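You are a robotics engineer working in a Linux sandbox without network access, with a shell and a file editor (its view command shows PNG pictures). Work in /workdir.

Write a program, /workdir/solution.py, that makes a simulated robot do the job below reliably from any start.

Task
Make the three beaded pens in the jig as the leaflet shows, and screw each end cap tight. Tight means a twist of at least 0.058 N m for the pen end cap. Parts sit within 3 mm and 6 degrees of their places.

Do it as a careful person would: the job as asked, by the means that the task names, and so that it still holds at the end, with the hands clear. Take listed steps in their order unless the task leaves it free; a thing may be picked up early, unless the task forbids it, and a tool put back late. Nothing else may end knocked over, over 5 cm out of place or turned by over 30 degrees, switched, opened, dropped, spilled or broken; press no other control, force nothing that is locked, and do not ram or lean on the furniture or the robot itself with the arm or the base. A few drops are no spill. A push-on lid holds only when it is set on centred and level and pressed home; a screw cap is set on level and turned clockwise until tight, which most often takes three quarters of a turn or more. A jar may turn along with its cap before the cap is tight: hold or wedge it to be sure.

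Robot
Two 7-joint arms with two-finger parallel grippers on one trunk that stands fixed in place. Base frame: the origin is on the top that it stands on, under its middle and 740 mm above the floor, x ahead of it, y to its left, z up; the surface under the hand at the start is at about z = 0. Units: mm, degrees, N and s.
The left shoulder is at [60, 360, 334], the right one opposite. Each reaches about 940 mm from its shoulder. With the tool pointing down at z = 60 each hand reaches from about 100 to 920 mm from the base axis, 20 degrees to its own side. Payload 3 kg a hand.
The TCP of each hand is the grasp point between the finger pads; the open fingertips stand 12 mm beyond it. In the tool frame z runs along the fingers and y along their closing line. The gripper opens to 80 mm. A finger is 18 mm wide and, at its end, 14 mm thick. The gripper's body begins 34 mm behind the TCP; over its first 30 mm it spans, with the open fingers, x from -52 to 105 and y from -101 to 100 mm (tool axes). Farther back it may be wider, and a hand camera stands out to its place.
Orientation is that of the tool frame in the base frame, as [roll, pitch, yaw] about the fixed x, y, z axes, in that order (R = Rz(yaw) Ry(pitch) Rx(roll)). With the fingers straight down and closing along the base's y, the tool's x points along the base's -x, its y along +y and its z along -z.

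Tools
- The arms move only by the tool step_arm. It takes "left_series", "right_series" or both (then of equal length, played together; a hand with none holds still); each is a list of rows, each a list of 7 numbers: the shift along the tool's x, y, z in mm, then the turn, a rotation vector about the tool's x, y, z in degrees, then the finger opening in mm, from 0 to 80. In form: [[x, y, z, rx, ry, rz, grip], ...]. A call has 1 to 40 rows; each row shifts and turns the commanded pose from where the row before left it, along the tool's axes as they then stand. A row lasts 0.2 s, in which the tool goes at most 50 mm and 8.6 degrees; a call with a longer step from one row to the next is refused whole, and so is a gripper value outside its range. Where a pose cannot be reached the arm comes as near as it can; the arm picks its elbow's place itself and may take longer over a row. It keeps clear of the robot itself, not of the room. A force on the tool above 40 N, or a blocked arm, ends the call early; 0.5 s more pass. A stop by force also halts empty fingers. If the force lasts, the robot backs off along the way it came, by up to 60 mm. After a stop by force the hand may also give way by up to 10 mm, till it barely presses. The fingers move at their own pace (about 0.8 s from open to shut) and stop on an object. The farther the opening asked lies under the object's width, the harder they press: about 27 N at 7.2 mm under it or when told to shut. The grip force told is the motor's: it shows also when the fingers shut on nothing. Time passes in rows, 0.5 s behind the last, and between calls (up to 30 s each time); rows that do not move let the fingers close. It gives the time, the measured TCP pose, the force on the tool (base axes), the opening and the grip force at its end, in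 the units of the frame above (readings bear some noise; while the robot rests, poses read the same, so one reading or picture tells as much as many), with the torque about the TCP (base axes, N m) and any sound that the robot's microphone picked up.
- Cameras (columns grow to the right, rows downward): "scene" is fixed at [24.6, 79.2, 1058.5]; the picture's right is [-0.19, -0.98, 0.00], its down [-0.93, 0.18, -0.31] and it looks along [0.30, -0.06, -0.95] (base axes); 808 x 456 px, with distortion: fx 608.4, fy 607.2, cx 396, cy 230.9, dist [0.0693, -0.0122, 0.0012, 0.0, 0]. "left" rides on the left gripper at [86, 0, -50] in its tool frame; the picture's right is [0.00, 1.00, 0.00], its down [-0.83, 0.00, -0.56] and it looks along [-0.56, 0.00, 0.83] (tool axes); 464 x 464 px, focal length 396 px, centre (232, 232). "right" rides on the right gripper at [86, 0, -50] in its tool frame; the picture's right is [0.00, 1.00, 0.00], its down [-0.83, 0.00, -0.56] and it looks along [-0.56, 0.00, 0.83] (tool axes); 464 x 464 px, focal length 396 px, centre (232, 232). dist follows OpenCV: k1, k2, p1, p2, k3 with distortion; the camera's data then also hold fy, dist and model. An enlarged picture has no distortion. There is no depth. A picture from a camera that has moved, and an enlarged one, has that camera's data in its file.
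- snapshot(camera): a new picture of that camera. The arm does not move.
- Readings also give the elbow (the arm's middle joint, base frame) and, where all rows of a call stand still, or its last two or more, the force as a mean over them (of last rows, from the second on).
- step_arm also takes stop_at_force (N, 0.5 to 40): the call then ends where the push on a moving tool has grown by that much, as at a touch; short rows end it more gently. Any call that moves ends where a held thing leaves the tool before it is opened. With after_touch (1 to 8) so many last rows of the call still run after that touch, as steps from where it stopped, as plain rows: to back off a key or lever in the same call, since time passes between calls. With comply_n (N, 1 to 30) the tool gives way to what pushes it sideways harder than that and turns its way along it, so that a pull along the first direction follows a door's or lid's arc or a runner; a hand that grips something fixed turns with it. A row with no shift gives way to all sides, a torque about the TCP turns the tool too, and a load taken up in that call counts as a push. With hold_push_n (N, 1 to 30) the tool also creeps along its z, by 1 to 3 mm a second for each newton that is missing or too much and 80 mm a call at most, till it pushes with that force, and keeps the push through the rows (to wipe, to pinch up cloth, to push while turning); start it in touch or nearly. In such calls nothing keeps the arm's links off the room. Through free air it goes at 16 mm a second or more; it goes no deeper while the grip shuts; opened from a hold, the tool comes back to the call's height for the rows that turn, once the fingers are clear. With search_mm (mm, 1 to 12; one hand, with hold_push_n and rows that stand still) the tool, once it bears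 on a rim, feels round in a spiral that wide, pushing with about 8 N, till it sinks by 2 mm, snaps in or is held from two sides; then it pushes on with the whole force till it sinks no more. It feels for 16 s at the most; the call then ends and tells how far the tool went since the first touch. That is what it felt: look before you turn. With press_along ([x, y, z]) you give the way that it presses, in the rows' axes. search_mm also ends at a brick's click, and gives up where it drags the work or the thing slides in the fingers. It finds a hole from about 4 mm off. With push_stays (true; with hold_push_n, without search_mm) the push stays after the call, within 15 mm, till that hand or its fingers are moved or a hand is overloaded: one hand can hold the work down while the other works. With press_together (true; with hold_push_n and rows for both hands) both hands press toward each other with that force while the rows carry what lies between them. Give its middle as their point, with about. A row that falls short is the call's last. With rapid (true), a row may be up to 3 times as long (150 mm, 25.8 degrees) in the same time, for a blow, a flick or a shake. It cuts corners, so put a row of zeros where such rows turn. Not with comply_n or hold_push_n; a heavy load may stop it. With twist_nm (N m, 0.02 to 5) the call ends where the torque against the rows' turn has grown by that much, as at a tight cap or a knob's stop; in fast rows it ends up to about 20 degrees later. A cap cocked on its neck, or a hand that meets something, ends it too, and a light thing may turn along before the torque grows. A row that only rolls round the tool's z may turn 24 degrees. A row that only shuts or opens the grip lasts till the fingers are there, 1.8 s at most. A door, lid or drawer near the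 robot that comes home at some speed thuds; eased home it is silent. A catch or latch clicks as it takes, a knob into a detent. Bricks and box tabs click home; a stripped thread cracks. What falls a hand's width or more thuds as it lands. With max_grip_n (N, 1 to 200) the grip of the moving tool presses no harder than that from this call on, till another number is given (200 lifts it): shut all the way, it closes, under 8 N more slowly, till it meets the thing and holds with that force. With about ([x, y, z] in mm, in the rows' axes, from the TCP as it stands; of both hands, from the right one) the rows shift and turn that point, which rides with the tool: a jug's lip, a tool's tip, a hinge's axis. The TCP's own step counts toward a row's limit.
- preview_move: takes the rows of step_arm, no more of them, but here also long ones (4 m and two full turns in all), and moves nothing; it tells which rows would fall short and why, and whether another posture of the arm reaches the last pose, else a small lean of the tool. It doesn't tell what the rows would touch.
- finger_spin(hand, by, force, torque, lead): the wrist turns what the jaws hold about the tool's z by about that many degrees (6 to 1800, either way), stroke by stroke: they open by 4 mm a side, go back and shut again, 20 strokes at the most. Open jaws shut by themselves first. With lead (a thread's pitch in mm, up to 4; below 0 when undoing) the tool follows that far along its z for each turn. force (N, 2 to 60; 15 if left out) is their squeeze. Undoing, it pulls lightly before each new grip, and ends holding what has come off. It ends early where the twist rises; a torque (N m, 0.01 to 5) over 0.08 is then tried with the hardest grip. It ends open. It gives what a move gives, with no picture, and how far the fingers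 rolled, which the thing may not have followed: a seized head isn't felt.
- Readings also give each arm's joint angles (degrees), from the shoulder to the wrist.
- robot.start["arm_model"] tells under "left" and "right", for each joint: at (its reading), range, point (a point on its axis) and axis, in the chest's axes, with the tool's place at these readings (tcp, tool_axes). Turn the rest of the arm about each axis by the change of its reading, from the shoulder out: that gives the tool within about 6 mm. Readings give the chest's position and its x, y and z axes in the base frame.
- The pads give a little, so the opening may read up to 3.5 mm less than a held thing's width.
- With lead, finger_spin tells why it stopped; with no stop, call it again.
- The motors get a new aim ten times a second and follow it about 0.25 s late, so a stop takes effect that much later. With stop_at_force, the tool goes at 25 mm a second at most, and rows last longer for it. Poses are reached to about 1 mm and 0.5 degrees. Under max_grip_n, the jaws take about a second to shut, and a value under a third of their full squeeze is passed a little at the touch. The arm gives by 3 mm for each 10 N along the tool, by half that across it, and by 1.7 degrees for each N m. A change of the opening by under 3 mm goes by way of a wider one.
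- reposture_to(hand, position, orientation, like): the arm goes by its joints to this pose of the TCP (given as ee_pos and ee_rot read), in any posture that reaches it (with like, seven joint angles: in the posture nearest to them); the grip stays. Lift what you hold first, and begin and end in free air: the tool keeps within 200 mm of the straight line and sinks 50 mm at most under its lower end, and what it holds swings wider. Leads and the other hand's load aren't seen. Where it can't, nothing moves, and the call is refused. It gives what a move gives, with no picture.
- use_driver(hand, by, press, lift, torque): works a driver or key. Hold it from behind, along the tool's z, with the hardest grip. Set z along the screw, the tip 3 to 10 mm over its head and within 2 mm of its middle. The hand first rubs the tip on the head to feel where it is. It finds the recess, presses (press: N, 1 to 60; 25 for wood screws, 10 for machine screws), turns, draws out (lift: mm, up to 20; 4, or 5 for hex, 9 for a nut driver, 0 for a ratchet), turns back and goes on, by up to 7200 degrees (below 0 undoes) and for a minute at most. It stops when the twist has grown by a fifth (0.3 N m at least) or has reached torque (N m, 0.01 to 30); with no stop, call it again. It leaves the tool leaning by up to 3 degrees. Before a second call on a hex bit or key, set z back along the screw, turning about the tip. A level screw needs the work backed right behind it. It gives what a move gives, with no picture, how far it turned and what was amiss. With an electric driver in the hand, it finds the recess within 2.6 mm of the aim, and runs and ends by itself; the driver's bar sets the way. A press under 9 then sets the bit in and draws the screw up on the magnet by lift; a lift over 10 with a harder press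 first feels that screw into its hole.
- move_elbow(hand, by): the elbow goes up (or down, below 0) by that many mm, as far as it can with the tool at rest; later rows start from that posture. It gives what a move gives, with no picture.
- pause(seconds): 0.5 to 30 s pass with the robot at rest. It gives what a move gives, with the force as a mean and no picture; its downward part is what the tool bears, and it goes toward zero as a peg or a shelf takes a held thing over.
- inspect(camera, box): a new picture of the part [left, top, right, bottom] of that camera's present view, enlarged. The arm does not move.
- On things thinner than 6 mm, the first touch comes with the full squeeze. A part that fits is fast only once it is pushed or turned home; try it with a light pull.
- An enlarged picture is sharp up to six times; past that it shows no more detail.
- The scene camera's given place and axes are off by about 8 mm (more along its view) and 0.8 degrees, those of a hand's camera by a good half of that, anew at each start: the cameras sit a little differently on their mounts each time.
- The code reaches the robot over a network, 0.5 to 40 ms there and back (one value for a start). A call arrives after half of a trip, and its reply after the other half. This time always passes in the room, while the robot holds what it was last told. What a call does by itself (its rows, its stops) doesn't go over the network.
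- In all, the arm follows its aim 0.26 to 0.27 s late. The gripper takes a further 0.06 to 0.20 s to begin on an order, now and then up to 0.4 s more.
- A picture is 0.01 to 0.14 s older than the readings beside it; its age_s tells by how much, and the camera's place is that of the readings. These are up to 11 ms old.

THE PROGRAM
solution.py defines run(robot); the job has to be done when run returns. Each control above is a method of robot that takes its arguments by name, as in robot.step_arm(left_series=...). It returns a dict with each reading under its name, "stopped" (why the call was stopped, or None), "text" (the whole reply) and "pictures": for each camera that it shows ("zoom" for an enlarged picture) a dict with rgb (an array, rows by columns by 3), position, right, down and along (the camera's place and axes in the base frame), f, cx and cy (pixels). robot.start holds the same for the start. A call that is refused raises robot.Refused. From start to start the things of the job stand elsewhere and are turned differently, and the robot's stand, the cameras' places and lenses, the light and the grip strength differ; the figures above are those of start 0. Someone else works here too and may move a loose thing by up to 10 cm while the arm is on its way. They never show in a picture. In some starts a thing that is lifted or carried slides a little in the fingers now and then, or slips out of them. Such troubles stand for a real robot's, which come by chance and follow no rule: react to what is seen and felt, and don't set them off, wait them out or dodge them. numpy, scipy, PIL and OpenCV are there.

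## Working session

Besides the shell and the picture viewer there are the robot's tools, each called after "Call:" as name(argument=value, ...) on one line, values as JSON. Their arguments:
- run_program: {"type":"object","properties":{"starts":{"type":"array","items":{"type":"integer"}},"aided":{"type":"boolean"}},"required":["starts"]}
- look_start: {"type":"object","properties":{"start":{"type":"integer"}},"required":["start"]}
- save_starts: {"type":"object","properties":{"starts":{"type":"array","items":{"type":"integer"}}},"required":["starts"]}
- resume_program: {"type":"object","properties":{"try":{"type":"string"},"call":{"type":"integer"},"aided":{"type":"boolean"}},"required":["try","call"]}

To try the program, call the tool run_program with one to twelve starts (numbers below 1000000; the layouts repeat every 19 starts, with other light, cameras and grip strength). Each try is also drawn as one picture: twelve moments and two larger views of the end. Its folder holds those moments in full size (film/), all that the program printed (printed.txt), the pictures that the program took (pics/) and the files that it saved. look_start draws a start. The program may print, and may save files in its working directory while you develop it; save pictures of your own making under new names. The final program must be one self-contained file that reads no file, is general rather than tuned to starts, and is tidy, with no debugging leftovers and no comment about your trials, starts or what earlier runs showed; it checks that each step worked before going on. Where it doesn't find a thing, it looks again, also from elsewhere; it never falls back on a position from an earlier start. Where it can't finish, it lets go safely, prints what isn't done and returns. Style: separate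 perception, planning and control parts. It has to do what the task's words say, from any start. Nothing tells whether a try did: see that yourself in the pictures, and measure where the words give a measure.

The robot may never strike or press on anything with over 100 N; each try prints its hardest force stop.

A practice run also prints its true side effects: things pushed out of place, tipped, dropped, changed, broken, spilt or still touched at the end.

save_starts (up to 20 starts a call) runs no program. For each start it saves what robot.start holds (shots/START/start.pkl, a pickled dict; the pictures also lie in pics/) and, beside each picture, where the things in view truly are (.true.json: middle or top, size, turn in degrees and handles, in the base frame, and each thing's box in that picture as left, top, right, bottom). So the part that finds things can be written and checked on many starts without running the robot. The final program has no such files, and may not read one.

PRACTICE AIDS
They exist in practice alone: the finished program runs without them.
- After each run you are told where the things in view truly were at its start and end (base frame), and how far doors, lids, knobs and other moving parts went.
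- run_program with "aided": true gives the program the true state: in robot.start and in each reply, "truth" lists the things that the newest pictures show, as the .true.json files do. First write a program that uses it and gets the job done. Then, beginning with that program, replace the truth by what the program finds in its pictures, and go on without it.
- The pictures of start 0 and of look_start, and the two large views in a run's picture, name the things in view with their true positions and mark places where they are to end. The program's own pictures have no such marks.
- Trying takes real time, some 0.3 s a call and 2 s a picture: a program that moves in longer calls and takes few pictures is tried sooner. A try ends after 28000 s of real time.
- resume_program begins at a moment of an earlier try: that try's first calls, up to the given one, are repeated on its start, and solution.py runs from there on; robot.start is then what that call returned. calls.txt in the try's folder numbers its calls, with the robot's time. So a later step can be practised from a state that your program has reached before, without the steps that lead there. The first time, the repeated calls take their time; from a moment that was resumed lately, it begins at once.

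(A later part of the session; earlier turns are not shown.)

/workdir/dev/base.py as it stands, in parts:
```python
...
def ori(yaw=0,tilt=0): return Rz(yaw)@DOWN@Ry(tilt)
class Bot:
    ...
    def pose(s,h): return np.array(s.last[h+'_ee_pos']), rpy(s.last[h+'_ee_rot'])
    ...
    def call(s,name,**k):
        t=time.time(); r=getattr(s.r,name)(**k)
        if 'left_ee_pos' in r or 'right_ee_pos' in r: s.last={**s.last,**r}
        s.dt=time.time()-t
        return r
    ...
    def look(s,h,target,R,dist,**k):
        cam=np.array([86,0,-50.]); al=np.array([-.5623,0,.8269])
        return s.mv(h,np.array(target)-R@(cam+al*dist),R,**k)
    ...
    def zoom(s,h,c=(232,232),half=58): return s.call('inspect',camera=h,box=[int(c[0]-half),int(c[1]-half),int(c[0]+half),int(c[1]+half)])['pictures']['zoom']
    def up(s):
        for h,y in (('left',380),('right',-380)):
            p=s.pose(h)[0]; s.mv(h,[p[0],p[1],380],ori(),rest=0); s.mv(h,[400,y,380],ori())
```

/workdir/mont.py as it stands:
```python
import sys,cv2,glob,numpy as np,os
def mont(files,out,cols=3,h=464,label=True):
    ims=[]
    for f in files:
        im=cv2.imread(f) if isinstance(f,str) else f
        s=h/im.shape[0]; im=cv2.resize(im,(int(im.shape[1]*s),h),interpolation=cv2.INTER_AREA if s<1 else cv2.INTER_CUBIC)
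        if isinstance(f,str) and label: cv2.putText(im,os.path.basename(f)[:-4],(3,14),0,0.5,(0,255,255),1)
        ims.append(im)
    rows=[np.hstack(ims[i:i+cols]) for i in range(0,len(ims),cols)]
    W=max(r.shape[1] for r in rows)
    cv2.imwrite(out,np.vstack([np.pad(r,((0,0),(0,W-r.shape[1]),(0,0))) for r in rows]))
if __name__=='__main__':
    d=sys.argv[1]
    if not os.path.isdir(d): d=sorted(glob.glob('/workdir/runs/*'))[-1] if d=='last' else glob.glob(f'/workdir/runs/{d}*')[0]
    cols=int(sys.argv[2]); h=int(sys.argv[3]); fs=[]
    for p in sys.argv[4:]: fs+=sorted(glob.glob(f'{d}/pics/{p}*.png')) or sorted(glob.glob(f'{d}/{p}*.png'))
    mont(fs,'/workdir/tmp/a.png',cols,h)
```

View /workdir/tmp/a.png

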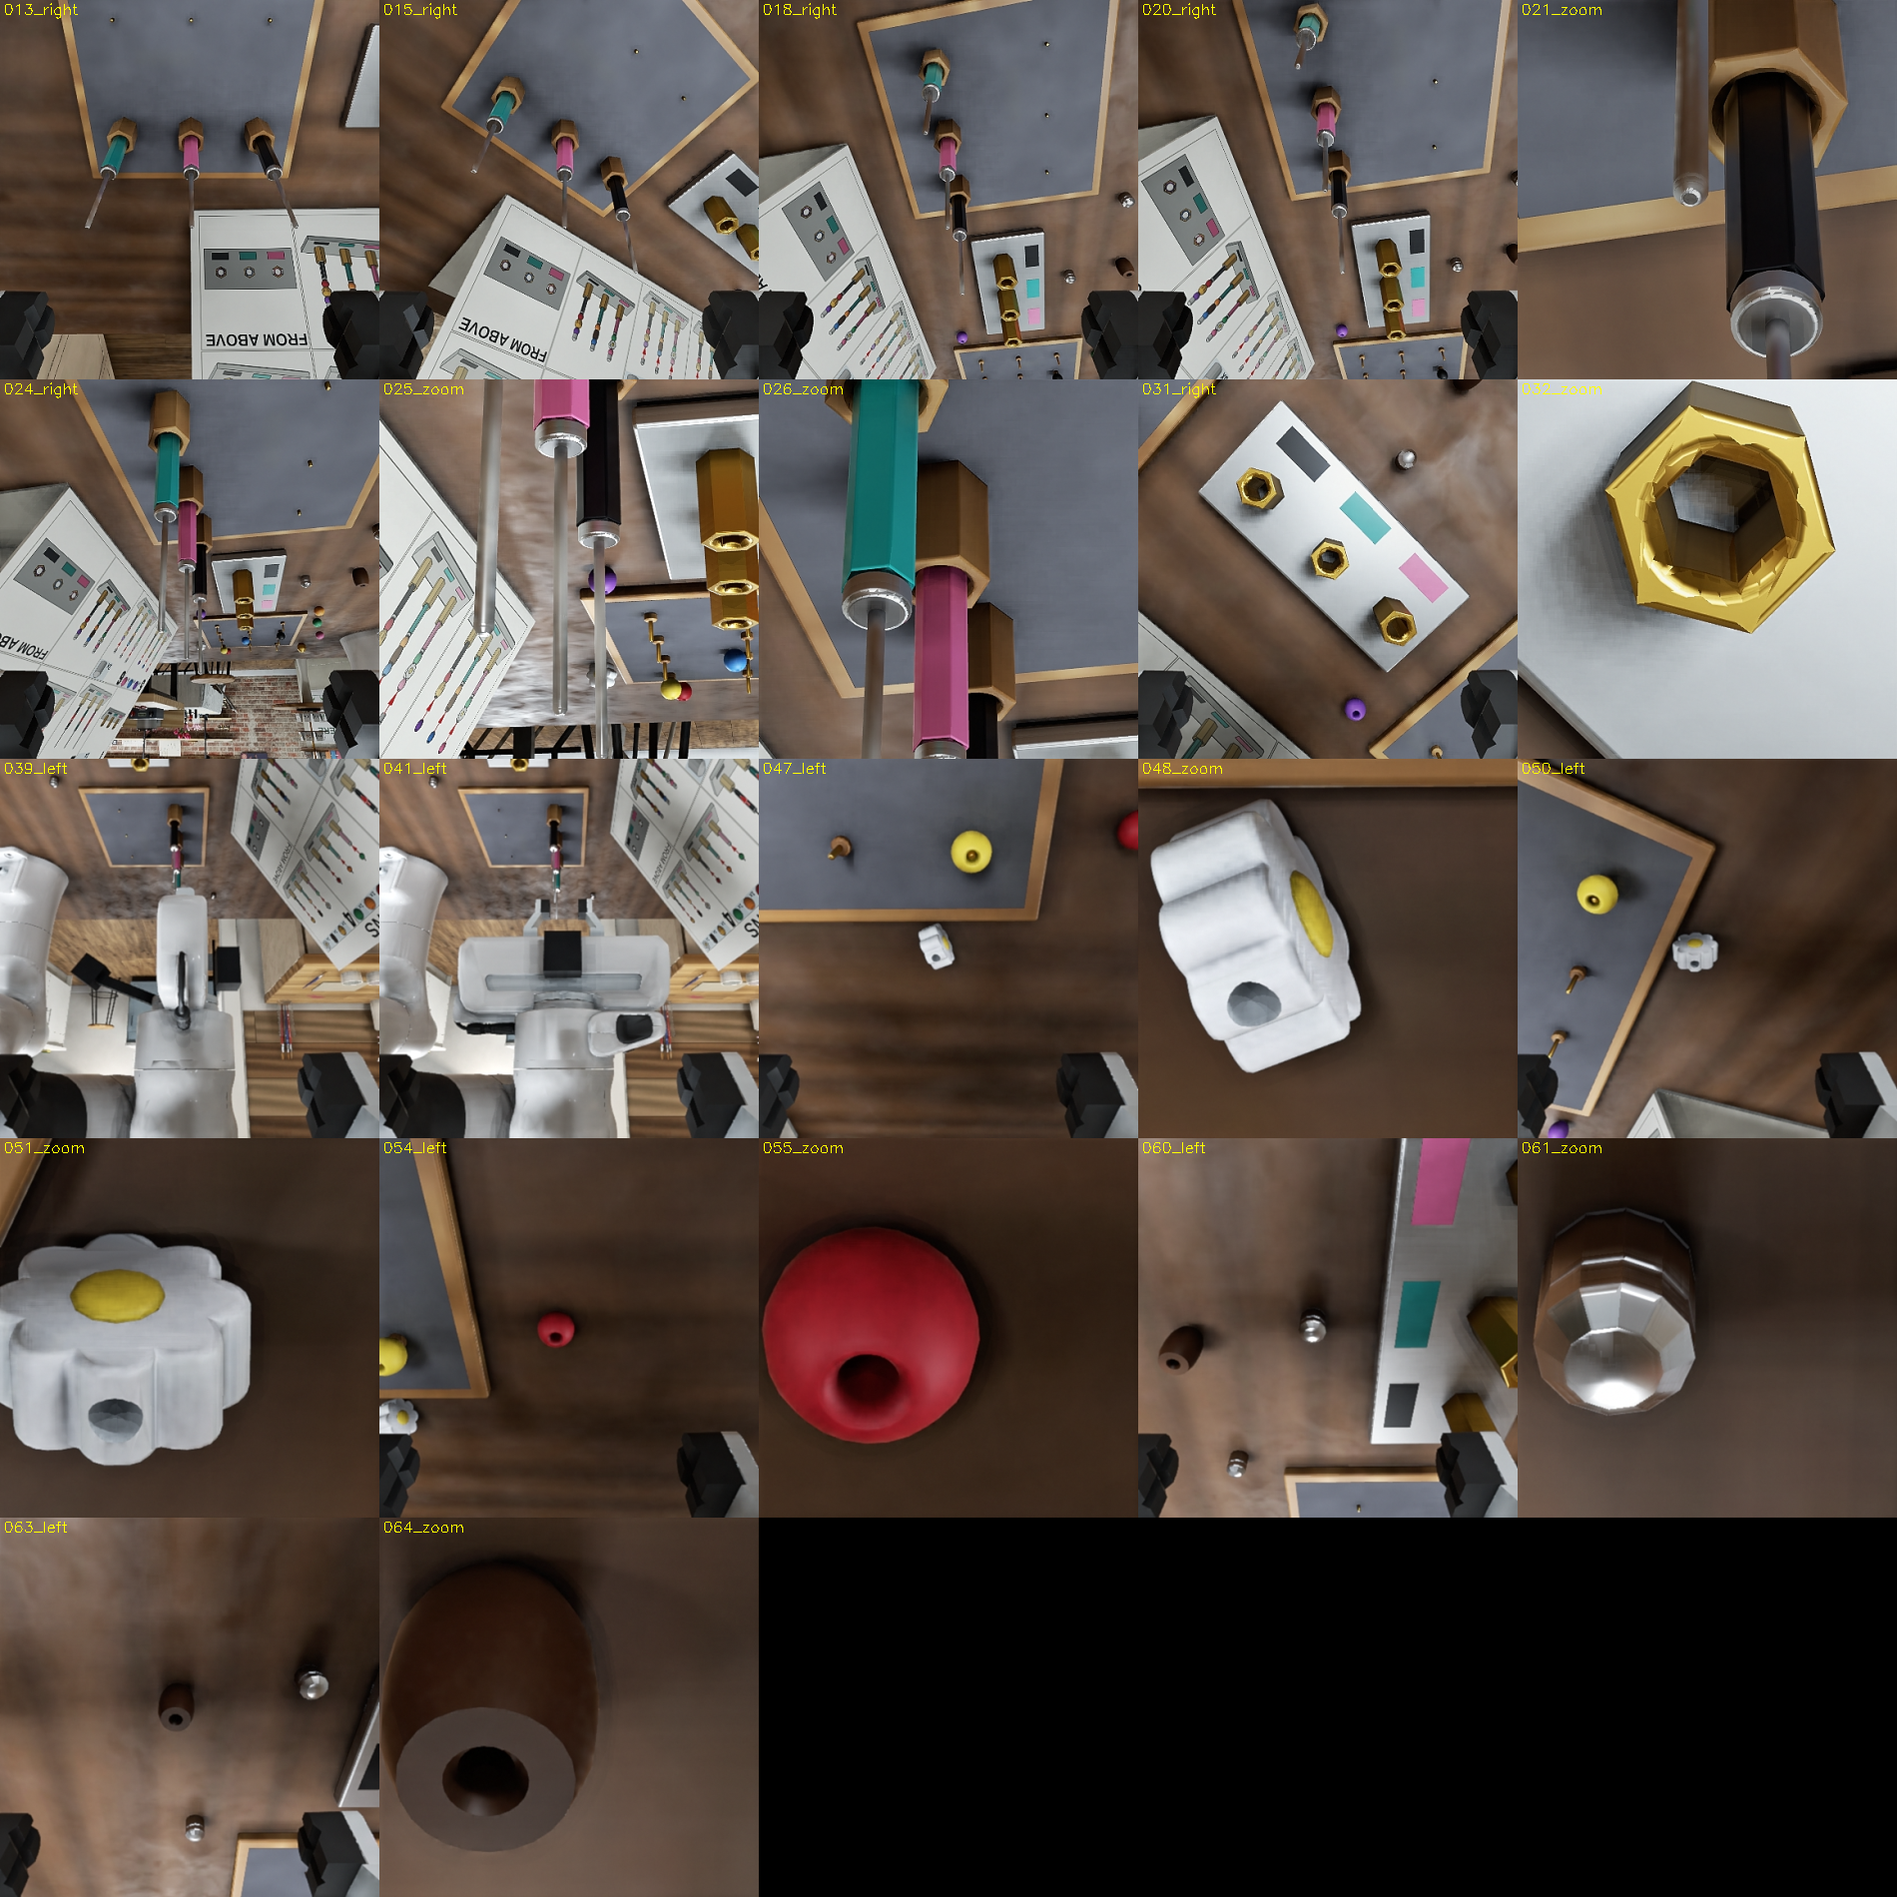

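```bash
cd /workdir; cat > dev/an.py <<'EOF'
import json,glob,cv2,numpy as np
from scipy.spatial.transform import Rotation as Rot
from scipy.optimize import least_squares
np.set_printoptions(precision=2, suppress=True, linewidth=200)
def load(run,n):
    d=glob.glob(f'/workdir/runs/{run}*')[0]
    f=glob.glob(f'{d}/pics/{n}*.png')[0]; j=json.load(open(f[:-4]+'.json'))
    j={k:(np.array(v) if isinstance(v,list) else v) for k,v in j.items()}; j['rgb']=cv2.imread(f)[:,:,::-1].copy(); j['name']=f; return j
def cam(p,x):
    R=np.array([p['right'],p['down'],p['along']]).T
    u,_,vt=np.linalg.svd(R);R=u@vt
    return p['position']+R@x[:3], R@Rot.from_rotvec(x[3:6],degrees=True).as_matrix()
def ray(p,x,uv):
    c,R=cam(p,x); uv=np.atleast_2d(uv); f=p['f']*(1+(x[6] if len(x)>6 else 0)/100)
    d=np.c_[(uv[:,0]+.5-p['cx'])/f,(uv[:,1]+.5-p['cy'])/f,np.ones(len(uv))]@R.T
    return c,d/np.linalg.norm(d,axis=1)[:,None]
def proj(p,x,P):
    c,R=cam(p,x); q=(np.atleast_2d(P)-c)@R
    return np.c_[p['cx']-.5+p['f']*q[:,0]/q[:,2],p['cy']-.5+p['f']*q[:,1]/q[:,2]]
def calib(ps,nx=6):
    s=cv2.SIFT_create(contrastThreshold=0.02,enable_precise_upscale=True); F=[]
    for p in ps:
        m=np.full((464,464),255,np.uint8); m[345:,:90]=0; m[345:,374:]=0
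        F.append(s.detectAndCompute(cv2.cvtColor(p['rgb'],cv2.COLOR_RGB2GRAY),m))
    pairs=[]
    for i in range(len(ps)):
        for j in range(i):
            mm=[a for a,b in cv2.BFMatcher().knnMatch(F[i][1],F[j][1],k=2) if a.distance<0.7*b.distance]
            if len(mm)>5: pairs.append((i,j,np.array([F[i][0][a.queryIdx].pt for a in mm]),np.array([F[j][0][a.trainIdx].pt for a in mm])))
    def res(x):
        out=[]
        for i,j,a,b in pairs:
            c1,d1=ray(ps[i],x,a);c2,d2=ray(ps[j],x,b);t=c2-c1;t/=np.linalg.norm(t)
            n1=np.cross(t,d1);n2=np.cross(t,d2)
            out.append(400*(n1*d2).sum(1)/np.sqrt((n1**2).sum(1)+(n2**2).sum(1)))
        return out
    x=np.zeros(nx)
    for sc in(3,1,0.3):
        r=least_squares(lambda x:np.concatenate(res(x)),x,loss='cauchy',f_scale=sc); x=r.x
    print(x,np.sqrt(np.diag(np.linalg.inv(r.jac.T@r.jac)))*0.25)
    print([(i,j,len(e),round(float(np.median(e)),2),round(float(np.median(abs(e))),2)) for (i,j,a,b),e in zip(pairs,res(x))])
    return x
EOF
python3 -c "
exec(open('dev/an.py').read())
ps=[load('006',n) for n in ('000_right','013','015','018','020','024','031')]+[load('005',n) for n in ('038','040')]
calib(ps);calib(ps,7)
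ps=[load('006',n) for n in ('000_left','039','047','050','054','060','063')]
calib(ps)
print(json.load(open('runs/006_start0/pics/021_zoom.json')))
"
```

```text
[ 2.58  2.45  7.61 -0.01 -0.21 -0.01] [0.36 0.54 0.77 0.06 0.05 0.02]
[(1, 0, 25, 1.04, 4.87), (2, 0, 19, -52.89, 52.89), (2, 1, 64, 0.09, 0.35), (3, 0, 11, -100.9, 100.9), (3, 1, 23, -0.31, 8.8), (3, 2, 64, -0.05, 0.63), (4, 0, 18, -121.35, 121.35), (4, 1, 18, -0.0, 0.76), (4, 2, 62, 0.11, 0.4), (4, 3, 131, -0.21, 0.27), (5, 0, 8, -83.8, 83.8), (5, 1, 22, -1.12, 45.25), (5, 2, 34, 0.11, 16.44), (5, 3, 25, -0.13, 1.0), (5, 4, 28, 0.51, 3.51), (6, 4, 6, 0.35, 38.9), (7, 0, 32, -61.25, 61.87), (7, 1, 22, -0.03, 29.13), (7, 2, 43, 0.19, 2.15), (7, 3, 27, -4.73, 15.74), (7, 4, 28, -6.55, 6.55), (7, 5, 7, 2.96, 3.94), (7, 6, 21, 1.47, 1.94), (8, 3, 6, -30.59, 30.59), (8, 4, 10, -42.4, 48.04), (8, 5, 7, 101.95, 101.95)]
[-23654458.63 -29038804.66 -28799712.51       -47.36        23.47       -23.79  35117342.09] [2.01e+09 1.62e+09 1.63e+09 1.46e+03 2.87e+03 2.29e+03 1.74e+09]
[(1, 0, 25, -0.0, 0.0), (2, 0, 19, -0.0, 0.0), (2, 1, 64, 0.0, 0.0), (3, 0, 11, -0.0, 0.0), (3, 1, 23, 0.0, 0.0), (3, 2, 64, 0.0, 0.0), (4, 0, 18, -0.0, 0.0), (4, 1, 18, 0.0, 0.0), (4, 2, 62, -0.0, 0.0), (4, 3, 131, 0.0, 0.0), (5, 0, 8, -0.0, 0.0), (5, 1, 22, -0.0, 0.0), (5, 2, 34, -0.0, 0.0), (5, 3, 25, -0.0, 0.0), (5, 4, 28, -0.0, 0.0), (6, 4, 6, -0.0, 0.0), (7, 0, 32, -0.0, 0.0), (7, 1, 22, 0.0, 0.0), (7, 2, 43, 0.0, 0.0), (7, 3, 27, -0.0, 0.0), (7, 4, 28, -0.0, 0.0), (7, 5, 7, -0.0, 0.0), (7, 6, 21, -0.0, 0.0), (8, 3, 6, 0.0, 0.0), (8, 4, 10, 0.0, 0.0), (8, 5, 7, 0.0, 0.0)]
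[-14.92 -61.14  70.06   2.34   6.85  -2.37] [0.16 0.46 0.37 0.11 0.03 0.12]
[(1, 0, 49, 27.05, 33.97), (2, 0, 8, 61.82, 61.82), (3, 1, 7, -25.75, 95.79), (3, 2, 9, -0.56, 2.78), (4, 0, 10, 147.35, 147.35), (4, 1, 14, -93.45, 93.45), (4, 2, 8, -1.0, 5.62), (5, 0, 10, 188.85, 188.85), (5, 1, 7, -178.0, 178.0), (5, 2, 8, 34.83, 122.53), (5, 3, 12, -26.27, 35.94), (5, 4, 9, -42.75, 42.75), (6, 2, 6, 6.43, 6.43), (6, 3, 6, -13.26, 26.28), (6, 5, 20, -0.85, 1.09)]
{'position': [362.6, -319.8, 280.5], 'right': [-0.9855, 0.1697, -0.0013], 'down': [0.1396, 0.8147, 0.5628], 'along': [0.0966, 0.5544, -0.8266], 'f': 2353.3, 'cx': 232.0, 'cy': 232.0, 'age_s': 0.043}
```

```bash
cd /workdir; python3 -c "
exec(open('dev/an.py').read())
import pickle
from mont import mont
ims=[]
for s in range(0,12):
    d=pickle.load(open(f'shots/{s}/start.pkl','rb'))
    for h in('left','right'):
        p=d['pictures'][h]; ims.append(p['rgb'][320:,:,::-1].copy())
        R=Rot.from_euler('xyz',d[h+'_ee_rot'],degrees=True).as_matrix()
        if s<3: print(R.T@(p['position']-d[h+'_ee_pos']),R.T@p['along']*100,R.T@p['right']*100)
mont(ims,'tmp/a.png',4,144)
"
```

```text
[ 85.9  -0.4 -50.6] [-56.23   0.13  82.69] [  0.12 100.    -0.07]
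[ 86.3  -0.  -49.9] [-56.25   0.13  82.68] [  0.1  100.    -0.09]
[ 85.5   0.5 -50.7] [-56.23   0.08  82.69] [ -0.02 100.    -0.11]
[ 86.   -0.1 -50.5] [-56.22   0.1   82.7 ] [ -0.01 100.    -0.12]
[ 85.5   0.8 -50.8] [-56.2   -0.1   82.72] [ -0.08 100.     0.07]
[ 86.1  -0.1 -49.8] [-56.17  -0.11  82.73] [ -0.09 100.     0.07]
```

View /workdir/tmp/a.png

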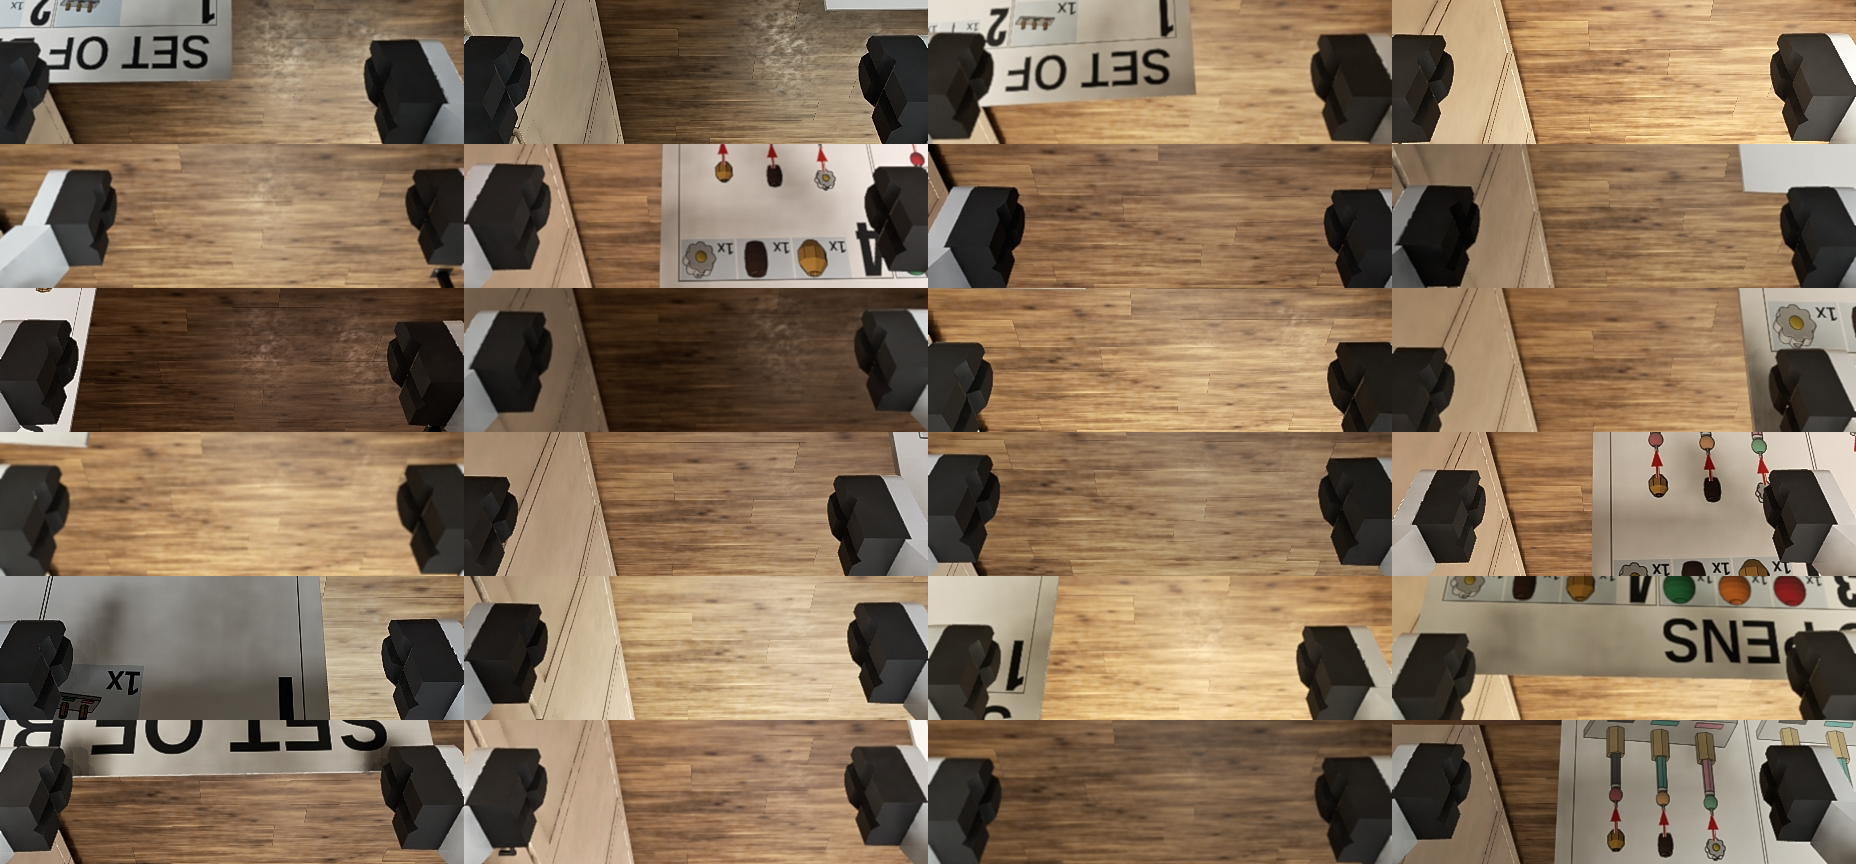

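```bash
cd /workdir; python3 - <<'EOF'
s=open('dev/an.py').read()
s=s.replace("""    x=np.zeros(nx)
    for sc in(3,1,0.3):
        r=least_squares(lambda x:np.concatenate(res(x)),x,loss='cauchy',f_scale=sc); x=r.x
""","""    x=np.zeros(nx)
    for sc in(4,1.5,0.6,0.3):
        pairs=[(i,j,a[abs(e)<4*sc],b[abs(e)<4*sc]) for (i,j,a,b),e in zip(pairs,res(x)) if (abs(e)<4*sc).sum()>5]
        r=least_squares(lambda x:np.r_[np.concatenate(res(x)),x[:3]/20,x[3:]/2],x,loss='cauchy',f_scale=sc); x=r.x
""")
open('dev/an.py','w').write(s)
EOF
cat >> dev/base.py <<'EOF'
class Bot2(Bot):
    """tracks the commanded pose"""
    def __init__(s,robot):
        super().__init__(robot); s.cmd={h:s.pose(h) for h in('left','right')}; s.log=[]
    def mv(s,h,p,R=None,g=None,mm=40,deg=8,rest=1,quiet=True,**k):
        p=np.array(p,float); R=s.cmd[h][1] if R is None else R
        rows=s.rows(h,p,R,g,mm,deg,start=s.cmd[h]); rows+=[[0,0,0,0,0,0,rows[-1][6]]]*rest
        r=s.call('step_arm',**{h+'_series':rows},**k)
        pp,RR=s.pose(h)
        extra={k:v for k,v in r.items() if not k.startswith(('left_','right_','chest','truth','pictures','text','time','stopped','right joints','left joints'))}
        s.cmd[h]=(p,R) if not r['stopped'] and np.linalg.norm(pp-p)<8 else (pp,RR)
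        if not quiet or r['stopped'] or np.linalg.norm(pp-p)>3 or extra: print('mv',h,p,'err',pp-p,Rot.from_matrix(RR@R.T).as_rotvec(degrees=True),'F',r[h+'_force'],'w',r[h+'_grip_width'],r[h+'_gripper_force'],'stop',r['stopped'],'t',r['time'],extra)
        return r
    def rel(s,h,d,**k): return s.mv(h,s.cmd[h][0]+np.array(d,float),**k)
    def snap(s,h):
        q=s.call('snapshot',camera=h)['pictures'][h]
        if h!='scene':
            p,R=s.pose(h); s.log.append((h,p,R,s.last[h+'_joint angles'],s.last[h+'_grip_width'],{k:v for k,v in q.items() if k!='rgb'})); pickle.dump(s.log,open('log.pkl','wb'))
        return q
EOF
cat > dev/e4.py <<'EOF'
def run(robot):
    b=Bot2(robot)
    b.up()
    h='right'
    b.mv(h,[400,-100,300],ori(),quiet=False)
    for d in ([.3,0,0],[.3,0,0],[.3,0,0],[-.3,0,0],[0,.5,0],[0,.5,0],[0,0,-.5],[0,0,-.5],[3,0,0],[-3,0,0],[30,0,0],[-30,0,0]):
        p0=b.pose(h)[0]; b.rel(h,d); print(d,b.pose(h)[0]-p0,b.pose(h)[0]-b.cmd[h][0])
    T=np.array([480,-20,40])
    for yaw,tilt,dist in ((0,0,330),(0,0,250),(35,0,250),(70,0,250),(35,-15,300),(0,-15,300),(-30,0,280),(-30,20,330),(10,20,330),(50,20,330)):
        b.look(h,T,ori(yaw,tilt),dist+30); b.snap(h)
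    b.mv(h,[400,-380,380],ori())
    h='left'
    for yaw,tilt,dist in ((0,0,330),(0,0,250),(-35,0,250),(-70,0,250),(-35,-15,300),(0,-15,300),(30,0,280),(30,20,330),(-10,20,330),(-50,20,330)):
        b.look(h,T,ori(yaw,tilt),dist+30); b.snap(h)
EOF
cat dev/base.py dev/kin.py dev/e4.py > solution.py
```

```text
(no output)
```

Call:
run_program(starts=[0])

```text
start 0: the program ran to its end; ended at 57 s after 58 calls; force stops 0; side effects: none; picture: runs/007_start0/film.png
truly, at the start (base frame, mm): pen beading jig middle [335.0, 10.0, 24.0], turned -90.0 degrees; pink pen barrel middle [380.0, -225.0, 77.0], turned -90.0 degrees; round green bead middle [211.0, 199.0, 7.0], turned 166.0 degrees; daisy bead middle [447.0, 333.0, 11.0], turned -155.0 degrees; round pink bead middle [189.0, 296.0, 7.0], turned -101.0 degrees; teal pen barrel middle [380.0, -285.0, 77.0], turned -90.0 degrees; round orange bead middle [220.0, 130.0, 7.0], turned 119.0 degrees; wooden barrel bead middle [195.0, -9.0, 11.0], turned 16.0 degrees; round blue bead middle [344.0, 284.0, 15.0], turned -63.0 degrees; black pen barrel middle [380.0, -165.0, 77.0], turned -90.0 degrees; round red bead middle [390.0, 422.0, 7.0], turned 56.0 degrees; gold lantern bead middle [213.0, 395.0, 11.0], turned -13.0 degrees; round purple bead middle [416.0, 111.0, 7.0], turned -123.0 degrees; pen end cap middle [260.0, 2.0, 8.0], turned -157.0 degrees; pen end cap middle [205.0, -112.0, 8.0], turned 154.0 degrees; pen end cap middle [460.0, -444.0, 8.0], turned 122.0 degrees
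truly, at the end (base frame, mm): pen beading jig middle [335.0, 10.0, 24.0], turned -90.0 degrees; pink pen barrel middle [380.0, -225.0, 77.0], turned -90.0 degrees; round green bead middle [211.0, 199.0, 7.0], turned 166.0 degrees; daisy bead middle [447.0, 333.0, 11.0], turned -155.0 degrees; round pink bead middle [189.0, 296.0, 7.0], turned -101.0 degrees; teal pen barrel middle [380.0, -285.0, 77.0], turned -90.0 degrees; round orange bead middle [220.0, 130.0, 7.0], turned 119.0 degrees; wooden barrel bead middle [195.0, -9.0, 11.0], turned 16.0 degrees; round blue bead middle [344.0, 284.0, 15.0], turned -63.0 degrees; black pen barrel middle [380.0, -165.0, 77.0], turned -90.0 degrees; round red bead middle [390.0, 422.0, 7.0], turned 56.0 degrees; gold lantern bead middle [213.0, 395.0, 11.0], turned -13.0 degrees; round purple bead middle [416.0, 111.0, 7.0], turned -123.0 degrees; pen end cap middle [260.0, 2.0, 8.0], turned -157.0 degrees; pen end cap middle [205.0, -112.0, 8.0], turned 154.0 degrees; pen end cap middle [460.0, -444.0, 8.0], turned 122.0 degrees
mv right [ 400. -100.  300.] err [-0.3  1.7 -0.1] [-0.  0. -0.] F [-0.3, -0.8, -0.2] w 80.2 0.0 stop None t 7.8 {}
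[0.3, 0, 0] [ 0.7 -1.5  0.1] [0.1 0.2 0. ]
[0.3, 0, 0] [ 1.  -0.2 -0.1] [ 0.8  0.  -0.1]
[0.3, 0, 0] [-0.1  0.   0. ] [ 0.4  0.  -0.1]
[-0.3, 0, 0] [-0.4 -0.2 -0.2] [ 0.3 -0.2 -0.3]
[0, 0.5, 0] [ 0.2  0.9 -0.3] [ 0.5  0.2 -0.6]
[0, 0.5, 0] [ 0.  -0.1  0.1] [ 0.5 -0.4 -0.5]
[0, 0, -0.5] [ 0.2  1.2 -0.2] [ 0.7  0.8 -0.2]
[0, 0, -0.5] [-0.2 -0.2 -1. ] [ 0.5  0.6 -0.7]
[3, 0, 0] [ 1.9 -0.2  0.3] [-0.6  0.4 -0.4]
[-3, 0, 0] [-2.5 -0.8  0.8] [-0.1 -0.4  0.4]
[30, 0, 0] [30.4  1.1 -0.6] [ 0.3  0.7 -0.2]
[-30, 0, 0] [-30.4  -1.5  -0.3] [-0.1 -0.8 -0.5]
```

```bash
cd /workdir; python3 -c "
exec(open('dev/an.py').read())
import pickle,os
d=sorted(glob.glob('runs/*'))[-1]
for h,p,R,q,w,c in pickle.load(open(d+'/log.pkl','rb')): print(h,R.T@(c['position']-p),R.T@c['along']*100,R.T@c['right']*100)
for h in('right','left'):
    ps=[load('007',os.path.basename(f)[:3]) for f in sorted(glob.glob(d+f'/pics/*{h}.png'))[1:]]
    calib(ps);calib(ps,7)
" | cut -c1-900
```

```text
right [ 86.3  -0.1 -50.2] [-56.24   0.1   82.68] [  0.1  100.    -0.06]
right [ 86.    0.2 -49.9] [-56.19   0.19  82.72] [  0.14 100.    -0.13]
right [ 86.15   0.07 -50.05] [-56.27   0.22  82.66] [  0.16 100.    -0.15]
right [ 86.36  -0.15 -50.1 ] [-56.25  -0.    82.68] [  0.04 100.01   0.02]
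right [ 86.25  -0.12 -49.99] [-56.25   0.19  82.68] [  0.07 100.    -0.19]
right [ 86.19  -0.09 -50.01] [-56.22   0.29  82.71] [  0.17 100.    -0.22]
right [ 85.99   0.11 -50.15] [-56.12   0.15  82.76] [  0.05 100.    -0.15]
right [ 85.99   0.13 -50.24] [-56.14   0.15  82.74] [  0.12 100.    -0.09]
right [ 85.89   0.03 -50.24] [-56.27   0.02  82.67] [  0.05 100.     0.01]
right [ 86.06  -0.34 -49.77] [-56.33   0.1   82.63] [  0.05 100.    -0.08]
left [ 86.    -0.71 -50.7 ] [-56.24   0.05  82.68] [  0.09 100.     0.  ]
left [ 85.79  -0.6  -50.45] [-56.31   0.14  82.63] [  0.11 100.    -0.09]
left [ 85.84  -0.13 -50.6 ] [-56.23   0.13  82.7 ] [  0.04 100.    -0.13]
left [ 85.53  -0.12 -50.45] [-56.07   0.06  82.79] [  0.14 100.     0.01]
left [ 85.46  -0.12 -50.54] [-56.2    0.11  82.71] [  0.1  100.    -0.06]
left [ 86.03  -0.72 -51.01] [-56.21   0.13  82.72] [  0.12 100.    -0.09]
left [ 85.89  -0.51 -50.45] [-56.24   0.16  82.69] [  0.11 100.01  -0.12]
left [ 86.23  -0.63 -50.89] [-56.22   0.17  82.69] [  0.19 100.01  -0.06]
left [ 85.76  -0.38 -50.73] [-56.22   0.11  82.7 ] [  0.1  100.    -0.05]
left [ 85.72   0.08 -50.52] [-56.24   0.04  82.69] [  0.11 100.     0.02]
[-0.15  3.03  6.53 -0.06  0.16 -0.03] [0.1  0.1  0.33 0.02 0.02 0.05]
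[(1, 0, 69, -0.08, 0.17), (2, 0, 41, 0.06, 0.26), (2, 1, 45, -0.08, 0.19), (3, 0, 18, 0.11, 0.15), (3, 1, 16, -0.05, 0.25), (3, 2, 62, -0.12, 0.24), (4, 0, 41, -0.02, 0.16), (4, 1, 30, -0.17, 0.19), (4, 2, 62, -0.03, 0.08), (4, 3, 38, -0.09, 0.12), (5, 0, 93, -0.05, 0.09), (5, 1, 37, -0.04, 0.16), (5, 2, 42, 0.01, 0.36), (5, 3, 15, -0.17, 0.17), (5, 4, 50, -0.16, 0.24), (6, 0, 58, 0.06, 0.2), (6, 1, 51, 0.11, 0.18), (6, 2, 24, 0.12, 0.3), (6, 3, 8, -0.02, 0.15), (6, 4, 23, 0.03, 0.24), (6, 5, 36, -0.02, 0.2), (7, 0, 41, -0.02, 0.17), (7, 1, 29, -0.04, 0.18), (7, 2, 19, -0.14, 0.41), (7, 3, 10, 0.15, 0.46), (7, 4, 29, 0.05, 0.1), (7, 5, 20, -0.02, 0.1), (7, 6, 65, 0.13, 0.18), (8, 0, 69, -0.13, 0.13), (8, 1, 35, -0.19, 0.24), (8, 2, 32, -0.25, 0.33), (8, 3, 25, -0.04, 0.34), (8, 4, 38, -0.17, 0.19), (8, 5, 33, -0.24, 0.24), (8, 6, 43, 0.13, 0.19), (8, 7, 125, 0.06, 0.15), (9, 0, 40, -0.05
[-0.11  2.99  6.57 -0.08  0.15 -0.01  0.42] [0.1  0.1  0.33 0.02 0.02 0.05 0.17]
[(1, 0, 69, -0.07, 0.17), (2, 0, 41, 0.04, 0.21), (2, 1, 45, -0.08, 0.17), (3, 0, 18, 0.09, 0.14), (3, 1, 16, -0.04, 0.24), (3, 2, 62, -0.15, 0.23), (4, 0, 41, -0.01, 0.13), (4, 1, 30, -0.16, 0.18), (4, 2, 62, -0.01, 0.09), (4, 3, 38, -0.11, 0.16), (5, 0, 93, -0.04, 0.1), (5, 1, 37, -0.04, 0.15), (5, 2, 42, 0.03, 0.37), (5, 3, 15, -0.18, 0.19), (5, 4, 50, -0.15, 0.23), (6, 0, 58, 0.07, 0.21), (6, 1, 51, 0.1, 0.18), (6, 2, 24, 0.1, 0.28), (6, 3, 8, -0.0, 0.13), (6, 4, 23, 0.03, 0.26), (6, 5, 36, -0.02, 0.16), (7, 0, 41, -0.03, 0.18), (7, 1, 29, -0.06, 0.2), (7, 2, 19, -0.19, 0.36), (7, 3, 10, 0.16, 0.39), (7, 4, 29, 0.04, 0.14), (7, 5, 20, -0.02, 0.08), (7, 6, 65, 0.13, 0.18), (8, 0, 69, -0.12, 0.14), (8, 1, 35, -0.17, 0.24), (8, 2, 32, -0.28, 0.35), (8, 3, 25, -0.01, 0.31), (8, 4, 38, -0.19, 0.2), (8, 5, 33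, -0.19, 0.19), (8, 6, 43, 0.13, 0.19), (8, 7, 125, 0.05, 0.14), (9, 0, 40, -0.05,
[ 7.    0.59  1.55  0.02 -0.15  0.15] [0.07 0.08 0.24 0.01 0.01 0.03]
[(1, 0, 97, -0.1, 0.16), (2, 0, 76, -0.15, 0.21), (2, 1, 75, -0.14, 0.2), (3, 0, 14, -0.05, 0.2), (3, 1, 23, 0.08, 0.12), (3, 2, 75, 0.2, 0.27), (4, 0, 56, -0.21, 0.23), (4, 1, 51, -0.1, 0.14), (4, 2, 80, -0.11, 0.12), (4, 3, 53, 0.02, 0.1), (5, 0, 121, -0.07, 0.13), (5, 1, 82, -0.02, 0.1), (5, 2, 50, 0.11, 0.21), (5, 3, 25, 0.07, 0.18), (5, 4, 89, 0.11, 0.19), (6, 0, 97, -0.03, 0.15), (6, 1, 92, -0.09, 0.18), (6, 2, 68, -0.15, 0.18), (6, 3, 20, -0.12, 0.25), (6, 4, 48, -0.1, 0.19), (6, 5, 79, -0.09, 0.16), (7, 0, 72, 0.24, 0.3), (7, 1, 59, 0.08, 0.19), (7, 2, 42, 0.05, 0.25), (7, 3, 19, -0.1, 0.15), (7, 4, 33, -0.01, 0.17), (7, 5, 42, 0.07, 0.13), (7, 6, 101, -0.03, 0.13), (8, 0, 100, 0.27, 0.27), (8, 1, 66, 0.25, 0.27), (8, 2, 72, 0.22, 0.28), (8, 3, 41, 0.09, 0.2), (8, 4, 43, 0.08, 0.16), (8, 5, 63, 0.18, 0.23), (8, 6, 69, -0.11, 0.19), (8, 7, 192, -0.11, 0.15), (9, 0, 59, 0.14, 0.23)
[ 6.99  0.58  1.58  0.02 -0.15  0.15  0.08] [0.07 0.08 0.25 0.01 0.01 0.04 0.11]
[(1, 0, 97, -0.1, 0.16), (2, 0, 76, -0.15, 0.21), (2, 1, 75, -0.14, 0.2), (3, 0, 14, -0.04, 0.2), (3, 1, 23, 0.09, 0.12), (3, 2, 75, 0.21, 0.27), (4, 0, 56, -0.2, 0.22), (4, 1, 51, -0.11, 0.14), (4, 2, 80, -0.11, 0.13), (4, 3, 53, 0.02, 0.09), (5, 0, 121, -0.08, 0.13), (5, 1, 82, -0.03, 0.11), (5, 2, 50, 0.11, 0.21), (5, 3, 25, 0.07, 0.18), (5, 4, 89, 0.11, 0.18), (6, 0, 97, -0.04, 0.15), (6, 1, 92, -0.08, 0.18), (6, 2, 68, -0.15, 0.18), (6, 3, 20, -0.12, 0.23), (6, 4, 48, -0.1, 0.19), (6, 5, 79, -0.09, 0.15), (7, 0, 72, 0.24, 0.3), (7, 1, 59, 0.08, 0.2), (7, 2, 42, 0.05, 0.25), (7, 3, 19, -0.11, 0.14), (7, 4, 33, -0.0, 0.17), (7, 5, 42, 0.07, 0.13), (7, 6,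 101, -0.03, 0.12), (8, 0, 101, 0.27, 0.28), (8, 1, 66, 0.25, 0.27), (8, 2, 72, 0.22, 0.29), (8, 3, 41, 0.09, 0.22), (8, 4, 43, 0.08, 0.16), (8, 5, 63, 0.18, 0.23), (8, 6, 69, -0.12, 0.19), (8, 7, 192, -0.11, 0.14), (9, 0, 59, 0.14, 0.
```

```bash
cd /workdir; cat >> dev/an.py <<'EOF'
XR=np.array([-0.15,3.03,6.53,-0.06,0.16,-0.03]); XL=np.array([7.,0.59,1.55,0.02,-0.15,0.15])
def ortho(p,x,z,x0,x1,y0,y1,s):
    X,Y=np.meshgrid(np.arange(x1,x0,-1/s),np.arange(y1,y0,-1/s),indexing='ij')
    uv=proj(p,x,np.c_[X.ravel(),Y.ravel(),np.full(X.size,z)]).astype(np.float32).reshape(*X.shape,2)
    im=cv2.remap(p['rgb'],uv[...,0],uv[...,1],cv2.INTER_CUBIC)[:,:,::-1].copy()
    for v in range(int(np.ceil(x0/10))*10,x1,10):
        r=int((x1-v)*s); cv2.line(im,(0,r),(8,r),(0,255,255)); cv2.putText(im,str(v),(10,r+4),0,0.35,(0,255,255))
    for v in range(int(np.ceil(y0/10))*10,y1,10):
        c=int((y1-v)*s); cv2.line(im,(c,0),(c,8),(0,255,255)); cv2.putText(im,str(v),(c-10,18),0,0.35,(0,255,255))
    return im
def onplane(p,x,uv,z):
    c,d=ray(p,x,np.array(uv,float)); return c+d*((z-c[2])/d[:,2])[:,None]
def tri(obs):
    A=np.zeros((3,3));b=np.zeros(3);L=[]
    for p,x,uv in obs:
        c,d=ray(p,x,np.array(uv,float));M=np.eye(3)-np.outer(d[0],d[0]);A+=M;b+=M@c;L.append((M,c))
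    P=np.linalg.solve(A,b); return P,[round(float(np.linalg.norm(M@(P-c))),2) for M,c in L]
EOF
python3 -c "
exec(open('dev/an.py').read())
ps=[load('006','031'),load('005','038'),load('005','040')]
# label centres and corners
for name,lo,hi in (('teal',(80,110,90),(100,255,255)),('pink',(150,50,150),(175,200,255))):
    obs=[]
    for p in ps:
        m=cv2.inRange(cv2.cvtColor(p['rgb'],cv2.COLOR_RGB2HSV),lo,hi)
        n,l,st,c=cv2.connectedComponentsWithStats(m); k=1+st[1:,4].argmax(); obs.append((p,XR,c[k]))
    print(name,tri(obs[:2]),tri(obs))
a=[ortho(ps[0],XR,z,285,385,-95,115,4) for z in(12,48)]
b=[ortho(ps[2],XR,z,285,385,-95,115,4) for z in(12,48)]
cv2.imwrite('tmp/a.png',np.vstack([np.hstack(a),np.hstack(b)]))
"
```

```text
teal (array([311.6 ,  20.37, -13.11]), [0.54, 0.54]) (array([311.56,  17.19,   0.72]), [1.76, 3.15, 1.6])
pink (array([308.18,  70.78,  10.36]), [0.04, 0.04]) (array([308.34,  70.61,  10.52]), [0.22, 0.15, 0.37])
```

View /workdir/tmp/a.png

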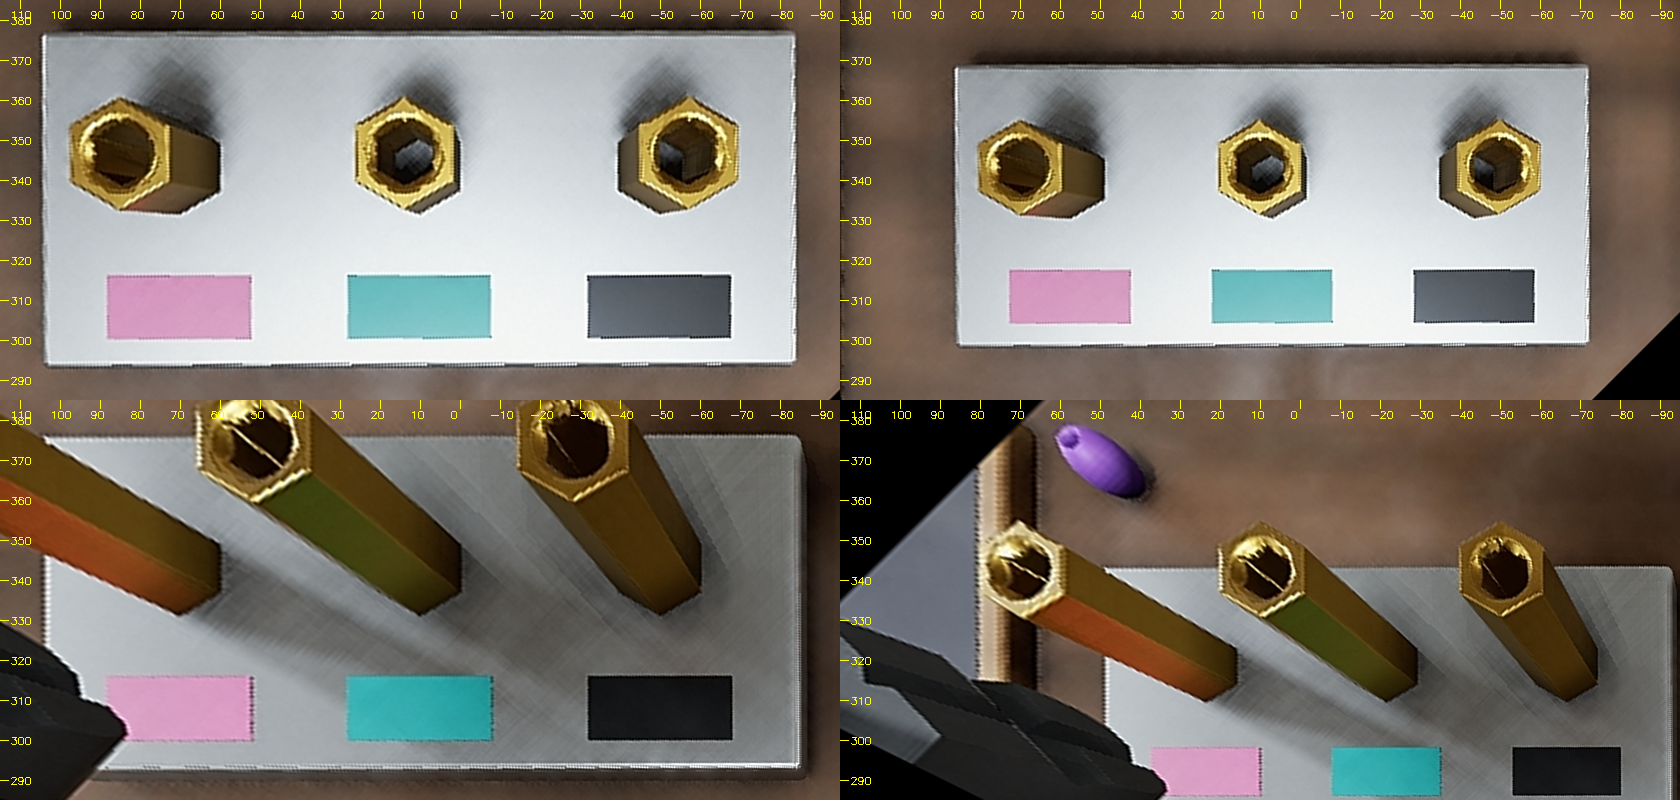

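```bash
cd /workdir; cat > dev/e5.py <<'EOF'
def tr(r,*names):
    for t in r.get('truth',[]):
        if any(n in t['name'] for n in names): print('   T',t['name'],t['centre'],t['yaw'],t['tilt'])
def run(robot):
    b=Bot2(robot)
    b.up()
    h='right'
    b.mv('left',[343,330,330],ori(-90))
    b.look('left',[343,70,110],ori(-90,-25),260)
    b.mv(h,[380,-225,200],ori(),g=14)
    b.mv(h,[380,-225,126],mm=20)
    b.snap(h)
    b.mv(h,[380,-225,126],g=0,rest=2,quiet=False)
    b.mv(h,[380,-225,190],mm=20,quiet=False)
    b.snap(h); tr(b.last,'pink pen')
    b.mv(h,[343,-100,200],ori(0),rest=0)
    b.mv(h,[343,70,172],ori(0))
    b.snap(h); b.snap('left')
    b.mv(h,[343,70,126],mm=3,stop_at_force=4,quiet=False)
    b.snap(h); b.snap('left')
    b.mv(h,b.pose(h)[0],g=14,rest=2,quiet=False)
    b.rel(h,[0,0,50])
    r=b.call('snapshot',camera=h); tr(r,'pink pen')
    for name,P,zc in (('orange',[220,130],7.4),('wooden',[195,-9],11)):
        b.mv(h,[*P,200],ori(45),g=34)
        b.mv(h,[*P,40],ori(45))
        b.mv(h,[*P,14],mm=10); b.snap(h)
        b.mv(h,[*P,14],g=0,rest=2,quiet=False,max_grip_n=15)
        b.mv(h,[*P,200]); b.snap(h); b.zoom(h,(232,390),60)
        b.mv(h,[343,70,175],ori(0)); b.snap(h); b.zoom(h,(232,340),100); b.snap('left'); b.zoom('left',half=100)
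        b.mv(h,[343,70,135],mm=2,stop_at_force=3,quiet=False)
        b.snap(h); b.snap('left')
        b.mv(h,b.pose(h)[0],g=30,rest=2,quiet=False)
        b.rel(h,[0,0,60])
        r=b.call('snapshot',camera=h); tr(r,'pink pen',name)
EOF
cat dev/base.py dev/kin.py dev/e5.py > solution.py
```

```text
(no output)
```

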